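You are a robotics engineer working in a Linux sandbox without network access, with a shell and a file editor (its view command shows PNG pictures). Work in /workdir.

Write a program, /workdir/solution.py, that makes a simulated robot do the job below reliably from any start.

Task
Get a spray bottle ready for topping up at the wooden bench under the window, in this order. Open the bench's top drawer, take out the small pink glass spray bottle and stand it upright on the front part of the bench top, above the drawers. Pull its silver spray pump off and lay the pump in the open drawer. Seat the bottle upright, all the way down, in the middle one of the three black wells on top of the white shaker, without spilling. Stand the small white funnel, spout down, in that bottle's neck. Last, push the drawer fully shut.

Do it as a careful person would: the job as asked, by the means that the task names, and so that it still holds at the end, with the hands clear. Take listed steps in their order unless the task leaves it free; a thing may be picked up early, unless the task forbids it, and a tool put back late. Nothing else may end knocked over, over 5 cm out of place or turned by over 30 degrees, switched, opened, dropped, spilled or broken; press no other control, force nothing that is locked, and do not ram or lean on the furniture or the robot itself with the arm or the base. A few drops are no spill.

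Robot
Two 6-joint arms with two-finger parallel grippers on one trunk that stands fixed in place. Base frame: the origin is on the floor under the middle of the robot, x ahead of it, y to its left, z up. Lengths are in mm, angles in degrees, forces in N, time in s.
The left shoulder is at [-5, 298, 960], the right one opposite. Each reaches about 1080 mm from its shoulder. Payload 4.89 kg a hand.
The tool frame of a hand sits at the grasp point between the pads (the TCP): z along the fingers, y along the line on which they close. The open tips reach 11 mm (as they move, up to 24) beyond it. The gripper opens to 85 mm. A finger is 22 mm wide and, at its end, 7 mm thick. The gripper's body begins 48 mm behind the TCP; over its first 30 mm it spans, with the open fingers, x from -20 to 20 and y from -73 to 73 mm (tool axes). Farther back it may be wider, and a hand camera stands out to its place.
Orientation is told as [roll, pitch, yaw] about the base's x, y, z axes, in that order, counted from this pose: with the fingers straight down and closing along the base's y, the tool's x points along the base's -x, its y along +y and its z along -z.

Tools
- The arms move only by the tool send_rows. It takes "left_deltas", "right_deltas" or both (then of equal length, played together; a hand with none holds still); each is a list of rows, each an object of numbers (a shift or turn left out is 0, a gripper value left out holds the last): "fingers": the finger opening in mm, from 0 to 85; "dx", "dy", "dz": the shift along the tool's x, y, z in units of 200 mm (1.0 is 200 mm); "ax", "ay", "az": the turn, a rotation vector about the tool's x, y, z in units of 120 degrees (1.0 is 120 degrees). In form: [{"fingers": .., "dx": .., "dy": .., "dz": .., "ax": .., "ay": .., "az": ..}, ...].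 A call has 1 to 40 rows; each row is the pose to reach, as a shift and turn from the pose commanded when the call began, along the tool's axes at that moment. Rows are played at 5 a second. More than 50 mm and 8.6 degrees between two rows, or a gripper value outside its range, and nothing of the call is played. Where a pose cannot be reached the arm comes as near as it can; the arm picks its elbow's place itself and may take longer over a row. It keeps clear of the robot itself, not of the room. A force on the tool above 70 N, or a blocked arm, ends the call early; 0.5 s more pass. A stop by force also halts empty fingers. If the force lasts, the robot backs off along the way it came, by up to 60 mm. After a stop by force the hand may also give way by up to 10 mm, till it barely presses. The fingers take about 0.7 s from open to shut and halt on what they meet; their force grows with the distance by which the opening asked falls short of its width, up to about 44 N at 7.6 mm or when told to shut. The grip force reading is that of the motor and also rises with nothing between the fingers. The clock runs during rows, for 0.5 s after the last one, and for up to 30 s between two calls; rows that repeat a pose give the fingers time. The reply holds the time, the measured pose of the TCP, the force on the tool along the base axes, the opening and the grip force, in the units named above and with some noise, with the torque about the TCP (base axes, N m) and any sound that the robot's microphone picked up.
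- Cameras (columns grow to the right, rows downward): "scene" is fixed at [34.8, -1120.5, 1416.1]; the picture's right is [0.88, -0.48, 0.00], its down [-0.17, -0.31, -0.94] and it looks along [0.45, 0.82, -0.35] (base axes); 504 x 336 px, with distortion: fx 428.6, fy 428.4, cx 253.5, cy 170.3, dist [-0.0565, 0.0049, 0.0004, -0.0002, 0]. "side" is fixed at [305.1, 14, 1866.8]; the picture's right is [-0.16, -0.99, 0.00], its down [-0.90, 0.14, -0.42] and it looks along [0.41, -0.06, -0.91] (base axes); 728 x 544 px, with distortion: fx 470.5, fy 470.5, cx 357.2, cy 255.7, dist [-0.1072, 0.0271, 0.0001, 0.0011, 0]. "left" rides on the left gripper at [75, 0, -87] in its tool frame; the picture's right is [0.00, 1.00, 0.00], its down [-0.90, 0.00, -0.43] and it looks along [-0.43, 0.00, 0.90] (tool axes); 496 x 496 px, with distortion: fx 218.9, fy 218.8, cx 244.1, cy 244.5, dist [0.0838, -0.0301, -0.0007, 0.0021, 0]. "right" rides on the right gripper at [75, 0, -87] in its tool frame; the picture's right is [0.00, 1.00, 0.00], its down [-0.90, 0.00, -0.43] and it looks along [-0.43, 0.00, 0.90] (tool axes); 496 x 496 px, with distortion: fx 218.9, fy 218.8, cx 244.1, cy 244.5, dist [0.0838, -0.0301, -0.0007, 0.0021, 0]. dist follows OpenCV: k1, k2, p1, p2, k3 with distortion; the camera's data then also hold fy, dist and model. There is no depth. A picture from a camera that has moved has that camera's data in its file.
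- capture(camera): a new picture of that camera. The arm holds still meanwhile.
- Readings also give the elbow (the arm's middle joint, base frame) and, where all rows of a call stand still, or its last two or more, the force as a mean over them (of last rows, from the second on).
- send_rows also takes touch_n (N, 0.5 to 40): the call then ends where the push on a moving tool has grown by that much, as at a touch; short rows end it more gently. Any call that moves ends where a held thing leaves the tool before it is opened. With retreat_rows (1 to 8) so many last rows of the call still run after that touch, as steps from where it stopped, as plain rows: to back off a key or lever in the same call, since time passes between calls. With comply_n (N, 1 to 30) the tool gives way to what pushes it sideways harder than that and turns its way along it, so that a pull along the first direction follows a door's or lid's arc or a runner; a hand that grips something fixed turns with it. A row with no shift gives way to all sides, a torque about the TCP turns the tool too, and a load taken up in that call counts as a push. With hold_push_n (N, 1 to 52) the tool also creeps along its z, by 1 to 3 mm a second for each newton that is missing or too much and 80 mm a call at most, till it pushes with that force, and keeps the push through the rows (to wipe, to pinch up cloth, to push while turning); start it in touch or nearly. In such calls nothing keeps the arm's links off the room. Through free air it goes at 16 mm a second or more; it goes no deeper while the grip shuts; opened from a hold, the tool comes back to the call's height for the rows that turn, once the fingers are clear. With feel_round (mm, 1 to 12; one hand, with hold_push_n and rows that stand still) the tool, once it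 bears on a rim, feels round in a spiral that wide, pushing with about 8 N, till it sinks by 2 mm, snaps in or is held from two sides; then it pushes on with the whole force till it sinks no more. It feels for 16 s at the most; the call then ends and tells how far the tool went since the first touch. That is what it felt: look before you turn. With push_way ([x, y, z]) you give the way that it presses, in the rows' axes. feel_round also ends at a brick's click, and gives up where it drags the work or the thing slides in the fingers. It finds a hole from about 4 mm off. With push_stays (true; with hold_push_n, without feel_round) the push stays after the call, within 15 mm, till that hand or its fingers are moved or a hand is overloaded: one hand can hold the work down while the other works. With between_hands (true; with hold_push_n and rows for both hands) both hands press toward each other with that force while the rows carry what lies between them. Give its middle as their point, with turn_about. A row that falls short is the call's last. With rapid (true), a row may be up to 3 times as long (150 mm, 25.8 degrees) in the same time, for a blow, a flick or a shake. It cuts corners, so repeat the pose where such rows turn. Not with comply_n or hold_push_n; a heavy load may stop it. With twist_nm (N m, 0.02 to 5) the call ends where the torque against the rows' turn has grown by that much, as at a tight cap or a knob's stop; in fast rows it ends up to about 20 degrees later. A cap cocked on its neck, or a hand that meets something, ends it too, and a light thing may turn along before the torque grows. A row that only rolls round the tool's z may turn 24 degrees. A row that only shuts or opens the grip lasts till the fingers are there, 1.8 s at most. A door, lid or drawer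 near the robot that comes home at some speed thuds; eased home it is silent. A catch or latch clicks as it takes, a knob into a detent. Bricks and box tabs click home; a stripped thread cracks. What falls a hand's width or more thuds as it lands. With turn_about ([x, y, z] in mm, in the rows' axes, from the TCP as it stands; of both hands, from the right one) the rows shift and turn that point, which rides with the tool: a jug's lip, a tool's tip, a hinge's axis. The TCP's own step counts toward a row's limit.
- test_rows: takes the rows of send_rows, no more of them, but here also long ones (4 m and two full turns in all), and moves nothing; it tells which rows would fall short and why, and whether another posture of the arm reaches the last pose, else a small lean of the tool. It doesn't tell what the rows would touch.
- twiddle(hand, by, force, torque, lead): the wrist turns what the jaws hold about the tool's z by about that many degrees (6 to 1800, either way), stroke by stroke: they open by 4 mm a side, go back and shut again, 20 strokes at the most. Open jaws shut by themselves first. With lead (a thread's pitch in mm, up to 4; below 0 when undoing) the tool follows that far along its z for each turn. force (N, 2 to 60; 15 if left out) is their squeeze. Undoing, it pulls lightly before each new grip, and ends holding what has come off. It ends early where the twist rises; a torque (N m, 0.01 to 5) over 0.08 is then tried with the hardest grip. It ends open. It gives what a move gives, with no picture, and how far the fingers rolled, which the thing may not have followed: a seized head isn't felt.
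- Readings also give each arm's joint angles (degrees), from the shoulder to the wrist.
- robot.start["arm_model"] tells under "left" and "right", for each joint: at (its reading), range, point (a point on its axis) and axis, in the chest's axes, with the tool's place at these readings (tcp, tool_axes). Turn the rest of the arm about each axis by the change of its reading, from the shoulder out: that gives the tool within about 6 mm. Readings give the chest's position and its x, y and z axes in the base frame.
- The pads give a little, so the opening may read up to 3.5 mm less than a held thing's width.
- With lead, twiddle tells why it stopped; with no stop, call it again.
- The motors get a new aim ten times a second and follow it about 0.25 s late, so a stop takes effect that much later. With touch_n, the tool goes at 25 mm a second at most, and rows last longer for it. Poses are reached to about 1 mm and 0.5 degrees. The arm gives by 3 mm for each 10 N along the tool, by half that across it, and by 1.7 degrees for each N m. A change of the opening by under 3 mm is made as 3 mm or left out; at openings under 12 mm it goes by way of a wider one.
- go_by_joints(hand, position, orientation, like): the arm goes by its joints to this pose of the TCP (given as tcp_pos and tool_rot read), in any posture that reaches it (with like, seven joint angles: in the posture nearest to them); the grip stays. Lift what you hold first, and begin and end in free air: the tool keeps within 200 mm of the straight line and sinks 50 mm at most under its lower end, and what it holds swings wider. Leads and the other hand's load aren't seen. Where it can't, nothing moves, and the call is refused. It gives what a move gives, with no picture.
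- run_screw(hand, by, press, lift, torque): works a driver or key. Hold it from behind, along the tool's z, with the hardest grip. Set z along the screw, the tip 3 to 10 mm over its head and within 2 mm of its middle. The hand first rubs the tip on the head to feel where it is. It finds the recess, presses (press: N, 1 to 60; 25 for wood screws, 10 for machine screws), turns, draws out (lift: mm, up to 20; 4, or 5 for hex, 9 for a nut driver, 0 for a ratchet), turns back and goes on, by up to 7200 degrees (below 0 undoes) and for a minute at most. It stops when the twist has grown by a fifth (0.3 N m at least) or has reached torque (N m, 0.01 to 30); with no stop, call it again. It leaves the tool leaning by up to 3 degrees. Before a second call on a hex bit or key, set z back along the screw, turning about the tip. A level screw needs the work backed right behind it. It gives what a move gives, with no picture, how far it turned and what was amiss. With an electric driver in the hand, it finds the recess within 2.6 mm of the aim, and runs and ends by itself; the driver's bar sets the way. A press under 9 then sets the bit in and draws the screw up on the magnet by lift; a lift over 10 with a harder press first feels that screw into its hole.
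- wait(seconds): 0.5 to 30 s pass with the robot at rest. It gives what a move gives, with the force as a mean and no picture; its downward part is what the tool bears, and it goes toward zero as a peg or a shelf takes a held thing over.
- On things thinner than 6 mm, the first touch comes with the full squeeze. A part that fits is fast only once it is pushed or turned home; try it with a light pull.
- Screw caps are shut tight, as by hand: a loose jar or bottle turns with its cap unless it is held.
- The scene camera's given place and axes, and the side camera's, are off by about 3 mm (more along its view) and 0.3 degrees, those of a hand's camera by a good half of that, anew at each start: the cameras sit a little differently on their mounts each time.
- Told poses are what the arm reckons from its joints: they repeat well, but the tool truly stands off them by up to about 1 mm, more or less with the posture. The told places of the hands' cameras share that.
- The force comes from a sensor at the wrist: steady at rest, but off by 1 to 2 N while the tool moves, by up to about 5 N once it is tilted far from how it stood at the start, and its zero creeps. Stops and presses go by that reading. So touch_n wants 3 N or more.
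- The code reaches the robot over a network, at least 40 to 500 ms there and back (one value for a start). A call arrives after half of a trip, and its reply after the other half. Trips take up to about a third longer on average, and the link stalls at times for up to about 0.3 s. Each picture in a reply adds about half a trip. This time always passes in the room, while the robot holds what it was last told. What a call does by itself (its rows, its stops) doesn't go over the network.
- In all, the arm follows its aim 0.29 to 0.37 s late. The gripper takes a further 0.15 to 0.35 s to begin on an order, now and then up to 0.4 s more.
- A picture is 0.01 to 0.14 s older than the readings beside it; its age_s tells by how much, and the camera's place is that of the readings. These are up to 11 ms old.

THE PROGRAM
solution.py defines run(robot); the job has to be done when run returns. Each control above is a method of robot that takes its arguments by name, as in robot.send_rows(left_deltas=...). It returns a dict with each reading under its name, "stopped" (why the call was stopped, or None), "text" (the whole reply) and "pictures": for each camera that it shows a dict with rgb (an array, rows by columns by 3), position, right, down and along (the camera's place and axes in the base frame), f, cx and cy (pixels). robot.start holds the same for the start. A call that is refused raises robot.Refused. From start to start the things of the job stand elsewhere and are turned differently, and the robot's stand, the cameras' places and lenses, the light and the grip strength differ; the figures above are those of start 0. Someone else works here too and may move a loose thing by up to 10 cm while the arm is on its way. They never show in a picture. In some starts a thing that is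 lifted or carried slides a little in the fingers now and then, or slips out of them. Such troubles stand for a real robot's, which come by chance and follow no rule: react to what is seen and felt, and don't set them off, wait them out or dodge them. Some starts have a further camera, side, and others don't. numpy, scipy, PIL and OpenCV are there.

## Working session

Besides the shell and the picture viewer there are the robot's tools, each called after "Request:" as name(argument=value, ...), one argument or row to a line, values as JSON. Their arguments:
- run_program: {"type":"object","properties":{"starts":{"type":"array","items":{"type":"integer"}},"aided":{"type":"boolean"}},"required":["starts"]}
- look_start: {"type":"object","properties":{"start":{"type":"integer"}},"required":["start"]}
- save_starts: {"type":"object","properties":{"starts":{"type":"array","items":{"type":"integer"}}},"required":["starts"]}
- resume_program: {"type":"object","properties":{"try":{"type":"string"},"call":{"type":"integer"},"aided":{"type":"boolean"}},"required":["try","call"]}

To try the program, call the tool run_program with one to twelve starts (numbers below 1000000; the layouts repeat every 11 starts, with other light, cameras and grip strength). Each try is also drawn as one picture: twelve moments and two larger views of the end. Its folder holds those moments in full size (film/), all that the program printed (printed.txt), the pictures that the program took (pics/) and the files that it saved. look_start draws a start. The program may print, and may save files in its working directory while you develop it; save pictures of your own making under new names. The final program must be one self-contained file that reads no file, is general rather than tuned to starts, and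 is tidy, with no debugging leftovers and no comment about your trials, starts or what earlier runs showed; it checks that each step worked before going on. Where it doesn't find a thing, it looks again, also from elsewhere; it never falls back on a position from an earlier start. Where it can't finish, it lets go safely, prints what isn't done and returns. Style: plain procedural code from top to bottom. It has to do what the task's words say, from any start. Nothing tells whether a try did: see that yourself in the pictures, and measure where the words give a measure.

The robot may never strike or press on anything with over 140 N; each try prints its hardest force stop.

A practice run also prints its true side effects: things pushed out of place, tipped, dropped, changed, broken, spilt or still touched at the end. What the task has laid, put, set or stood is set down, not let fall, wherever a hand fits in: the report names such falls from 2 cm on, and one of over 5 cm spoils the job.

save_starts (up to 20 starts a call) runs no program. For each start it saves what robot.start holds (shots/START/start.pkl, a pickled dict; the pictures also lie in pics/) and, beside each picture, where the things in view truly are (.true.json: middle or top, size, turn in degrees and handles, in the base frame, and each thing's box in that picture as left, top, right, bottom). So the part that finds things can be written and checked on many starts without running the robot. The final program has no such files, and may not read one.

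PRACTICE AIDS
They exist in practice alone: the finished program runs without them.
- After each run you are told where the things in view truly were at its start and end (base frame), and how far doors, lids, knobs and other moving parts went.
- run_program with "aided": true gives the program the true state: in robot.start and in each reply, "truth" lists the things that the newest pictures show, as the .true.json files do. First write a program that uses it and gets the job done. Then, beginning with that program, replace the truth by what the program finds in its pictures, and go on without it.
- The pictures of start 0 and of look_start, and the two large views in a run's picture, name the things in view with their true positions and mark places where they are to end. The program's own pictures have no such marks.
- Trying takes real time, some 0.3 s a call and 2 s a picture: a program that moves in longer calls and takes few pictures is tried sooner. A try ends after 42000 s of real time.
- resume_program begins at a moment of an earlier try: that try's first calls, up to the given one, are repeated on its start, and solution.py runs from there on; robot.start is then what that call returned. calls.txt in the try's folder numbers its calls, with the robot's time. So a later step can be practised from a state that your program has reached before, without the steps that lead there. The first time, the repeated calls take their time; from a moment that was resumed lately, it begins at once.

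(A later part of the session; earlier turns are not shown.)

```bash
cd /workdir/dev; cat p1.py
```

```text
"""Gets the small pink spray bottle ready for topping up.

Things are found by matching their shapes in the pictures of the two hand cameras. Once the top
drawer's handle is found, all places are in the bench frame: its origin lies on the floor under the
bench's front edge, in line with the middle of the handle; x runs into the bench, y to the left and
z up. Lengths are in mm, angles in degrees, forces in N.
"""
import cv2
import numpy as np
from scipy.ndimage import maximum_filter
from scipy.spatial import KDTree
from scipy.spatial.transform import Rotation

UP = np.array([0.0, 0.0, 1.0])
SHOULDERS = {"left": (-5, 298, 960), "right": (-5, -298, 960)}  # base frame
PARKING = {"left": (400, 280, 1200), "right": (400, -560, 1250)}  # base frame
PAD_SIDE = (11, 44.25, 49.25, -26, 8.3)  # the light side of an open finger's pad: x, from y, to y, from z, to z
NEAREST_HANDLE = 238  # base frame: the left hand cannot work a handle nearer to the trunk than this

# Sizes of the furniture.
BENCH_TOP, BENCH_UNDERSIDE = 900, 873
HANDLE_HEIGHT, HANDLE_OVERHANG = 798, 21
DRAWER_FLOOR, DRAWER_RIM, DRAWER_HALF_WIDTH, HANDLE_TO_INSIDE, DRAWER_PULL = 717, 866, 195, 56, 342
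RACK_TOP, WELL_FLOOR = 1020, 984
RACK_RIMS = [(36, -89, 89), (25, -25, 25), (25, -80, -35), (25, 35, 80)]  # half depth, from y, to y

# Sizes of the things.
BOTTLE_WIDTH, BOTTLE_HEIGHT, COLLAR_WIDTH = 40, 74, 24
FUNNEL_RADIUS, FUNNEL_LENGTH, FUNNEL_SLANT, FUNNEL_WALL = 23.5, 52.5, 36, 5
SPOUT_WIDTH, SPOUT_IN_NECK = 7.6, 23
# Things on their side: where on its axis a thing is taken, how high that is, how far the axis points down,
# and how the fingers point then (180 is level and against the axis).
LYING = {"bottle": (30, 20, 0, 114), "pump": (73, 13, 18, 110), "spout": (41, 7, 22, 100)}
PUMP_PITCH = 70  # with the fingers at this pitch, the pump in them slants as it does when it lies

# Round things are lists of their edges, with a weight for each:
# ("wall", weight, radius, height, radius, height) is the outline of a cone or cylinder;
# ("ring" | "near" | "far", weight, radius, height, slope of its wall) is a circle or a half of it;
# a "rim" is a whole circle when it is seen from its open side, and else the near half.
HANDLE_BAR, HANDLE_LEG = [("wall", 1, 4.8, -50, 4.8, 50)], [("wall", 1, 4.8, 12, 4.8, 34)]
CAP = [("ring", 1, 12.5, 28, 0), ("wall", 0.7, 12.5, 0, 12.5, 28), ("near", 0.5, 12.5, 0, 0)]
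BODY = [("wall", 0.6, 20, 2, 20, 50), ("near", 0.4, 20, 1, 0), ("far", 0.6, 20, 50, 0),
        ("wall", 0.6, 19, 54, 11, 62)]
MOUTH = [("ring", 4, 6.6, 74, 0), ("wall", 2, 7.5, 64, 7.5, 74)]
PUMP = [("ring", 2, 12, 77.5, 0), ("near", 1, 12, 69, 0), ("wall", 2, 12, 69, 12, 77.5),
        ("ring", 1, 5.75, 93.5, 0), ("wall", 2, 5.75, 82, 5.75, 93.5)]
TUBE = [("wall", 1, 1.5, 12, 1.5, 66)]
FUNNEL = [("rim", 1, 24, 0.5, -0.72), ("wall", 1, 23.3, 2, 5, 28), ("wall", 3, 3.9, 31, 2.7, 52.5),
          ("far", 2, 2.7, 52.5, 0)]

state = {}  # the newest readings, the bench frame and what has been found


class Trouble(Exception):
    """A step did not go as it should."""


def check(condition, complaint):
    if not condition:
        raise Trouble(complaint)


# ---------------------------------------------------------------- geometry

def unit(vector):
    vector = np.asarray(vector, float)
    return vector / np.linalg.norm(vector, axis=-1, keepdims=True)


def length(vector):
    return np.linalg.norm(vector, axis=-1)


def way(heading, pitch=0):
    """The direction with this heading that points down by pitch."""
    heading, pitch = np.radians(heading), np.radians(pitch)
    return np.stack(np.broadcast_arrays(np.cos(heading) * np.cos(pitch), np.sin(heading) * np.cos(pitch),
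                                        -np.sin(pitch)), -1)


def tool_axes(along, camera_side):
    """Tool axes (as columns) with the fingers along one direction and the camera toward another."""
    z = unit(along)
    x = unit(camera_side - z * (z * camera_side).sum(-1, keepdims=True))
    return np.stack([x, np.cross(z, x), z], -1)


def aim(heading, pitch, camera_on_top=False):
    """Tool axes for fingers that point along way(heading, pitch) and close on a level line."""
    return tool_axes(way(heading, pitch), way(heading, pitch + (-90 if camera_on_top else 90)))


def around(middle, reach, step):
    """Values at even steps to both sides of a middle one."""
    return middle + step * np.arange(-(reach // step), reach // step + 1)


def in_bench_frame(point):
    return (np.asarray(point, float) - state["origin"]) @ state["turn"]


# ---------------------------------------------------------------- moving

def pose(hand):
    """Place and axes of a hand's tool."""
    turn = Rotation.from_euler("xyz", state["readings"][hand + "_tool_rot"], degrees=True).as_matrix()
    return in_bench_frame(state["readings"][hand + "_tcp_pos"]), state["turn"].T @ turn @ np.diag([-1, 1, -1])


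def force(hand):
    return np.array(state["readings"][hand + "_wrist_force"]) @ state["turn"]


def opening(hand):
    return state["readings"][hand + "_gripper_width"]


def holds(hand, width):
    """Whether the fingers have halted on something of about this width."""
    return width - 4.5 < opening(hand) < width + 3


def send(robot, hand, rows, **options):
    """Play rows on one hand; gives why they were stopped, if they were."""
    try:
        reply = robot.send_rows(**{hand + "_deltas": rows}, **options)
    except robot.Refused as refusal:
        raise Trouble(f"a move was refused: {refusal}")
    state["readings"].update(reply)
    return reply["stopped"]


def move(robot, hand, place, axes=None, fingers=None, step=35, **options):
    """Move in a straight line with a soft start and end; gives why it was stopped, if it was."""
    for _ in range(4):
        start, start_axes = pose(hand)
        shift = (np.asarray(place, float) - start) @ start_axes
        turn = Rotation.from_matrix(np.eye(3) if axes is None else start_axes.T @ axes).as_rotvec(degrees=True)
        count = int(np.ceil(max(1, length(shift) / step, length(turn) / 7)))
        pace = np.ones(count) if count < 3 else np.r_[0.4, np.ones(count - 1), 0.5, 0.15]
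        rows = [dict(zip(("dx", "dy", "dz", "ax", "ay", "az"), (np.r_[shift / 200, turn / 120] * share).tolist()))
                for share in np.r_[np.cumsum(pace) / pace.sum(), 1]]
        if fingers is not None:
            rows = [dict(row, fingers=float(fingers)) for row in rows]
        stopped = send(robot, hand, rows[:40], **options)
        if stopped or len(rows) <= 40:
            break
    return stopped


def go(robot, hand, place, axes=None, fingers=None, step=35, **options):
    """A move that has to arrive."""
    stopped = move(robot, hand, place, axes, fingers, step, **options)
    check(not stopped, f"the {hand} hand was stopped: {stopped}")
    check(length(pose(hand)[0] - place) < 12, f"the {hand} hand cannot reach {np.round(place)}")


def go_by(robot, hand, shift, **options):
    go(robot, hand, pose(hand)[0] + shift, **options)


def grip(robot, hand, width):
    send(robot, hand, [{"fingers": float(width)}] * 3)


def back_off(robot, hand, distance):
    place, axes = pose(hand)
    go(robot, hand, place - distance * axes[:, 2], step=15)


def lower(robot, hand, expected, limit=8):
    """Go down until the hand or its load rests on something; gives the height of the tool."""
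    place = pose(hand)[0]
    for _ in range(5):
        height = pose(hand)[0][2]
        stopped = move(robot, hand, np.r_[place[:2], expected - limit], step=3, touch_n=4)
        check(opening(hand) > 2, f"the {hand} hand lost its load")
        now = pose(hand)[0][2]
        if not stopped or now < expected + 3 or height - now < 2:
            break
    return now


def park(robot, hand):
    """Take an empty hand up and away from the bench."""
    (x, y, z), axes = pose(hand)
    if z < 1080 or x > 100:
        move(robot, hand, (min(x, 80), y, max(z, 1080)))
    go(robot, hand, in_bench_frame(PARKING[hand]), aim(0, 90), fingers=85)


def look(robot, hand, hiding=("left", "right")):
    """A new view from a hand's camera."""
    picture = robot.capture(camera=hand)["pictures"][hand]
    origin = in_bench_frame(picture["position"]) + pose(hand)[1] @ state["mounts"][hand]
    axes = np.array([picture["right"], picture["down"], picture["along"]]) @ state["turn"]
    return make_view(picture, origin, axes, [(*pose(side), opening(side)) for side in hiding])


def look_from(robot, hand, place, axes, fingers=None):
    move(robot, hand, place, axes, fingers)
    return look(robot, hand)
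```

```bash
cd /workdir/dev; cat p2.py
```

```text
# ---------------------------------------------------------------- pictures

def hand_depth(origin, rays, hands):
    """Distance along each ray to the nearest gripper, which is taken as a few boxes."""
    depth = np.full(rays.shape[:2], 1e4)
    for tcp, axes, width in hands:
        half = width / 2
        tip = 12 + 13 * np.sqrt(max(0, 1 - (width / 85) ** 2))
        boxes = [([-21, -50, -200], [21, 50, -47]), ([-38, -45, -200], [38, 45, -70])]
        for side in (-1, 1):
            boxes.append(([-13, side * half, -25], [13, side * (half + 13), tip]))
            boxes.append(([-20, side * half, -90], [20, side * 85, -18]))
        start, slowness = (origin - tcp) @ axes, 1 / (rays @ axes + 1e-9)
        for low, high in boxes:
            a, b = (low - start) * slowness, (high - start) * slowness
            near, far = np.minimum(a, b).max(-1), np.maximum(a, b).min(-1)
            depth = np.where((far > near) & (near > 0), np.minimum(depth, near), depth)
    return depth.astype(np.float32)


def edge_map(image, softness, power):
    """Direction (as a doubled angle) and strength of an image's edges; a power of 1 makes all equally strong."""
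    gx, gy = cv2.Sobel(image, -1, 1, 0) / 8, cv2.Sobel(image, -1, 0, 1) / 8
    xx, yy, xy = [cv2.GaussianBlur(m.sum(-1), (0, 0), 0.6) for m in (gx * gx, gy * gy, gx * gy)]
    return np.dstack([xx - yy, 2 * xy]) / (xx + yy + softness ** 2)[..., None] ** power


def make_view(picture, origin, axes, hands):
    """A picture made ready for matching: edge directions, colour maps and what the hands hide."""
    rgb = picture["rgb"].astype(np.float32)
    r, g, b = np.log(cv2.GaussianBlur(rgb, (0, 0), 0.8) + 10).transpose(2, 0, 1)
    light = (r + g + b) / 3
    lens = np.array([[picture["f"], 0, picture["cx"]],
                     [0, picture.get("fy", picture["f"]), picture["cy"]], [0, 0, 1.0]])
    dist = np.array(picture.get("dist", np.zeros(5)), float)
    rows, columns = light.shape
    pixels = np.dstack(np.meshgrid(np.arange(0.5, columns, 2), np.arange(0.5, rows, 2)))
    flat = cv2.undistortPoints(pixels.reshape(-1, 1, 2), lens, dist).reshape(pixels.shape)
    rays = unit(np.dstack([flat, np.ones(flat.shape[:2])])) @ axes
    depth = cv2.erode(hand_depth(origin, rays, hands), np.ones((3, 3)))
    return {"origin": origin, "axes": axes, "lens": lens, "dist": dist,
            "edges": edge_map(np.dstack([light, 1.2 * (r - g), 1.2 * (g - b)]), 0.05, 1),
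            "crisp edges": edge_map(rgb / 255, 0.02, 0.5),
            "hands": cv2.resize(depth, (columns, rows), interpolation=cv2.INTER_NEAREST),
            "dark": -light,
            "white": light - 1.5 * np.abs(r - b),
            "brass": (g - b) - (r - g) + 0.4 * light,
            "magenta": 2 * np.clip(r + b - 2 * g, 0, 0.5),
            "pink": 0.5 * light + np.minimum(r - g, 0.3) - 2 * (g - b)}


def project(view, points):
    """Pixel positions of points."""
    local = (points - view["origin"]) @ view["axes"].T
    depth = np.maximum(local[..., 2], 1)
    x, y = np.clip(local[..., 0] / depth, -1.5, 1.5), np.clip(local[..., 1] / depth, -1.5, 1.5)
    k1, k2, p1, p2, k3 = view["dist"]
    r2 = x * x + y * y
    radial = 1 + r2 * (k1 + r2 * (k2 + r2 * k3))
    bent = np.stack([x * radial + 2 * p1 * x * y + p2 * (r2 + 2 * x * x),
                     y * radial + 2 * p2 * x * y + p1 * (r2 + 2 * y * y)], -1)
    return (bent * np.diag(view["lens"])[:2] + view["lens"][:2, 2]).astype(np.float32)


def sample(image, pixels, mode=cv2.INTER_LINEAR):
    """Values of an image at pixel positions; zero outside of it."""
    count = pixels.size // 2
    table = np.pad(pixels.reshape(-1, 2), ((0, -count % 1024), (0, 0))).reshape(-1, 1024, 2)
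    values = cv2.remap(image, table, None, mode).reshape((-1,) + image.shape[2:])
    return values[:count].reshape(pixels.shape[:-1] + image.shape[2:])


def in_sight(view, points, pixels):
    """Which points lie in the picture and are not behind a gripper."""
    distance = np.linalg.norm(points - view["origin"], axis=-1)
    return distance < sample(view["hands"], pixels, cv2.INTER_NEAREST)


# ---------------------------------------------------------------- matching shapes

def round_frame(foot, axis, eye):
    """For round things: the ways toward the eye and across, and the eye's distance and height."""
    height = ((eye - foot) * axis).sum(-1, keepdims=True)
    level = eye - foot - height * axis
    distance = np.linalg.norm(level, axis=-1, keepdims=True) + 1e-6
    toward = level / distance
    return toward[:, None], np.cross(axis, toward)[:, None], distance, height


def outline(shape, foot, axis, eye):
    """Points, directions and weights of the edges that a round thing shows to an eye."""
    toward, across, distance, height = round_frame(foot, axis, eye)
    axis, foot = np.broadcast_to(axis, foot.shape)[:, None], foot[:, None]
    parts = []
    for kind, weight, *size in shape:
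        if kind == "wall":
            r0, z0, r1, z1 = size
            slope, share = (r1 - r0) / (z1 - z0), np.tile(np.arange(0.5, 6) / 6, 2)[:, None]
            cos = (r0 + slope * (height - z0)) / distance
            sin = np.sqrt(np.maximum(1 - cos ** 2, 0)) * np.repeat([1, -1], 6)
            out = toward * np.clip(cos, -1, 1)[..., None] + across * sin[..., None]
            parts.append((foot + out * (r0 + (r1 - r0) * share) + axis * (z0 + (z1 - z0) * share),
                          unit(out * slope + axis), (sin != 0) * weight * np.hypot(r1 - r0, z1 - z0) / 6))
        else:
            r, z, slope = size
            angle = np.arange(0.5, 20) * np.pi / 10
            cos, sin = np.cos(angle)[:, None], np.sin(angle)[:, None]
            facing = distance * cos.T - r - slope * (height - z) > 0
            shown = {"ring": facing | True, "near": facing, "far": ~facing, "rim": facing | (height < z)}[kind]
            parts.append((foot + (toward * cos + across * sin) * r + axis * z,
                          across * cos - toward * sin, shown * weight * r * np.pi / 10))
    return [np.concatenate(column, 1) for column in zip(*parts)]


def edge_match(views, edges_for):
    """How well the pictures' edges run along a model's, from -1 to 1, for each of its poses."""
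    agreed, shown = 0, 0.15 * len(views)
    for view in views:
        points, ways, weights = edges_for(view["origin"])
        pixels = project(view, points)
        dx, dy = np.moveaxis(project(view, points + 0.5 * ways) - pixels, -1, 0)
        length2, edges = dx * dx + dy * dy + 1e-9, sample(view["edges"], pixels)
        agreement = (edges[..., 0] * (dy * dy - dx * dx) - edges[..., 1] * 2 * dx * dy) / length2
        weights = weights * np.sqrt(length2)
        weights = weights / (weights.sum(-1, keepdims=True) + 1e-9) * in_sight(view, points, pixels)
        agreed, shown = agreed + (agreement * weights).sum(-1), shown + weights.sum(-1)
    return agreed / shown


def colour_match(views, colour, pairs_for):
    """How much more of a colour a model's inner points show than their outer partners, -1 to 1."""
    more, shown = 0, 0.15 * len(views)
    for view in views:
        inner, outer = pairs_for(view["origin"])
        a, b = project(view, inner), project(view, outer)
        both = in_sight(view, inner, a) & in_sight(view, outer, b)
        contrast = np.tanh(2 * (sample(view[colour], a) - sample(view[colour], b)))
        more, shown = more + (contrast * both).mean(-1), shown + both.mean(-1)
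    return more / shown


def round_edges(views, shape, foot, axis=UP):
    return edge_match(views, lambda eye: outline(shape, foot, axis, eye))


def round_colour(views, colour, inner, outer, foot, axis=UP):
    return colour_match(views, colour, lambda eye: [outline(s, foot, axis, eye)[0] for s in (inner, outer)])


def placed(points, poses):
    """Model points moved to each of the poses (x, y, z, yaw)."""
    x, y, z = np.asarray(points, float).T
    cos, sin = np.cos(np.radians(poses[:, 3:])), np.sin(np.radians(poses[:, 3:]))
    return np.stack([x * cos - y * sin, x * sin + y * cos, z + 0 * cos], -1) + poses[:, None, :3]


def lattice(*ranges):
    """All combinations of the values given for each coordinate."""
    return np.stack(np.meshgrid(*[np.atleast_1d(r) for r in ranges], indexing="ij"), -1).astype(float)


def scores_of(score, poses):
    flat = poses.reshape(-1, poses.shape[-1])
    return np.concatenate([score(flat[i:i + 4000]) for i in range(0, len(flat), 4000)]).reshape(poses.shape[:-1])


def refine(score, pose, steps):
    """Climb from a pose to the nearest best score; a step of zero keeps that coordinate."""
    moves = lattice(*[[0, -step, step] if step else [0] for step in steps]).reshape(-1, len(steps))
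    pose, scale = np.array(pose, float), 1.0
    for _ in range(40):
        values = score(pose + moves * scale)
        best = values.argmax()
        pose = pose + moves[best] * scale
        scale *= 0.5 if best == 0 else 1
        if scale < 0.1:
            break
    return pose, values[best]


def peaks(score, poses, apart=5):
    """The poses of a lattice at which the score is locally best, the best first."""
    values = scores_of(score, poses)
    top = values == maximum_filter(values, apart)
    order = np.argsort(-values[top])
    return poses[top][order], values[top][order]


def best_fit(score, poses, steps):
    """The best pose and its score, from a search over a lattice."""
    return max((refine(score, pose, steps) for pose in peaks(score, poses)[0][:4]), key=lambda fit: fit[1])


# ---------------------------------------------------------------- the things of the job

def pads_score(view, place, axes, shifts):
    """The pads of a hand's open fingers, for each of these shifts of its own camera."""
    x, y0, y1, z0, z1 = PAD_SIDE
    sides = [(x, y, z) for y in (-y1, -y0, y0, y1) for z in np.linspace(z0 + 3, z1 - 3, 10)]
    ends = [(x, side * y, z) for side in (-1, 1) for y in np.linspace(y0 + 1.5, y1 - 1.5, 5) for z in (z0, z1)]
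    ways = np.array([axes[:, 2]] * len(sides) + [axes[:, 1]] * len(ends))
    return edge_match([view], lambda eye: (place + (sides + ends - shifts[:, None]) @ axes.T, ways, 1))


def handle_score(views, poses, edge=True):
    """A brass bar on two legs, under the bench's edge; the pose is the middle of the bar."""
    bar, legs = np.linspace(-52, 52, 7), [(x, side) for x in (12, 18, 24) for side in (-1, 1)]
    inner = [(0, y, 0) for y in bar] * 2 + [(x, side * 60, 0) for x, side in legs] * 2
    outer = [(x, y, 0) for x in (-12, 12) for y in bar] + [(x, side * y, 0) for y in (46, 74) for x, side in legs]
    along = way(poses[:, 3] + 90)
    value = (2 * colour_match(views, "brass", lambda eye: (placed(inner, poses), placed(outer, poses)))
             + 2 * round_edges(views, HANDLE_BAR, poses[:, :3], along)
             + sum(round_edges(views, HANDLE_LEG, poses[:, :3] + y * along, way(poses[:, 3])) for y in (-61, 61))) / 6
    if edge:
        line = placed([(HANDLE_OVERHANG, y, BENCH_TOP - HANDLE_HEIGHT) for y in around(0, 300, 40)], poses)
        value = 0.8 * value + 0.2 * edge_match(views, lambda eye: (line, along[:, None], 1))
    return value


def rack_score(views, poses):
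    """The rims of the black rack and its three wells; the pose is the middle of its top."""
    points, ways, inner, outer = [], [], [], []
    for x, y0, y1 in RACK_RIMS:
        for share in np.linspace(0.15, 0.85, 4):
            points += [(side * x, y0 + (y1 - y0) * share, 0) for side in (-1, 1)]
            points += [(x * (2 * share - 1), y, 0) for y in (y0, y1)]
            ways += [(0, 1, 0), (0, 1, 0), (1, 0, 0), (1, 0, 0)]
    for share in np.linspace(-0.9, 0.9, 5):
        inner += [(31, 89 * share, 0), (36 * share, 84, 0), (36 * share, -84, 0)]
        outer += [(41, 89 * share, 0), (36 * share, 94, 0), (36 * share, -94, 0)]
    points, ways = placed(points, poses), placed(ways, poses) - poses[:, None, :3]
    return (2 * edge_match(views, lambda eye: (points, ways, 1))
            + colour_match(views, "dark", lambda eye: (placed(inner, poses), placed(outer, poses)))) / 3


def glass_score(views, foot, axis=UP):
    """The pink tint of the bottle's body."""
    inner = [("wall", 1, 17, 5, 17, 50), ("wall", 1, 17, 42, 12, 58), ("near", 1, 17, 3, 0)]
    outer = [("wall", 1, 23, 5, 23, 50), ("wall", 1, 24, 44, 18, 62), ("near", 1, 23, -2, 0)]
    return round_colour(views, "magenta", inner, outer, foot, axis)


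def closed_bottle_score(views, foot, axis=UP):
    """The bottle with its silver pump on."""
    silver = round_colour(views, "white", [("ring", 1, 9, 77.5, 0)], [("ring", 1, 16, 75, 0)], foot, axis)
    return (4 * round_edges(views, BODY + PUMP, foot, axis) + silver + 2 * glass_score(views, foot, axis)) / 7


def mouth_score(views, foot, axis=UP):
    """The bright pink ring of the bottle's open mouth."""
    ring = [("ring", 1, 6.6, BOTTLE_HEIGHT, 0)] * 2
    beside = [("ring", 1, radius, BOTTLE_HEIGHT, 0) for radius in (2.5, 11)]
    return (round_edges(views, MOUTH, foot, axis) + round_colour(views, "pink", ring, beside, foot, axis)) / 2


def open_bottle_score(views, foot, axis=UP):
    return (2 * mouth_score(views, foot, axis) + round_edges(views, BODY, foot, axis)
            + 2 * glass_score(views, foot, axis)) / 5


def pump_score(views, foot, axis):
    """The pump by itself, with its white tube; foot is where the bottle's would be."""
    tube = round_colour(views, "white", [("wall", 1, 0.1, 13, 0.1, 66)], [("wall", 1, 5, 13, 5, 66)], foot, axis)
    return (round_edges(views, PUMP + TUBE, foot, axis) + tube) / 2


def funnel_score(views, mouth, axis=UP):
    """The white funnel; the axis runs from the middle of its mouth to its spout."""
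    inner = [("near", 1, 20, 3, 0), ("wall", 1, 20, 3, 2, 27), ("wall", 1, 0.5, 31, 0.5, 50)]
    outer = [("near", 1, 29, -2, 0), ("wall", 1, 27, 4, 8, 31), ("wall", 1, 7.5, 33, 6.5, 52)]
    return (round_edges(views, FUNNEL, mouth, axis) + round_colour(views, "white", inner, outer, mouth, axis)) / 2


def standing(score, views, near, reach):
    """Place and score of the best match for an upright thing within reach of a place."""
    places = lattice(around(near[0], reach, 3), around(near[1], reach, 3), near[2])
    return best_fit(lambda foot: score(views, foot), places, (1, 1, 0))


def held(score, views, hand, point, axis):
    """Point, axis and score of a thing in a hand, which may have slid and swung between the pads."""
    place, axes = pose(hand)
    pinch = place + 14 * axes[:, 2]

    def posed(slides):
        swings = Rotation.from_rotvec(slides[:, 3:] @ axes.T[:2], degrees=True)
        return pinch + swings.apply(point - pinch) + slides[:, :3] @ axes.T, swings.apply(axis)

    slides = lattice(around(0, 12, 1.5), around(0, 1.5, 1.5), around(0, 12, 1.5), around(0, 12, 3), around(0, 21, 1.5))
    slide, value = best_fit(lambda slides: score(views, *posed(slides)), slides, (1, 1, 1, 2, 2))
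    points, turned = posed(slide[None])
    return points[0], turned[0], value


def lying(score, views, places, thing):
    """Point, axis and score of the best match for a thing on its side, at one of these places of a surface."""
    along, height, slant, _ = LYING[thing]

    def posed(poses):
        axis = way(poses[:, 3], slant)
        return poses[:, :3] + height * UP - along * axis, axis

    found, value = best_fit(lambda poses: score(views, *posed(poses)), lattice(*places, range(0, 360, 9)), (1, 1, 0, 2))
    points, axes = posed(found[None])
    return points[0], axes[0], value
```

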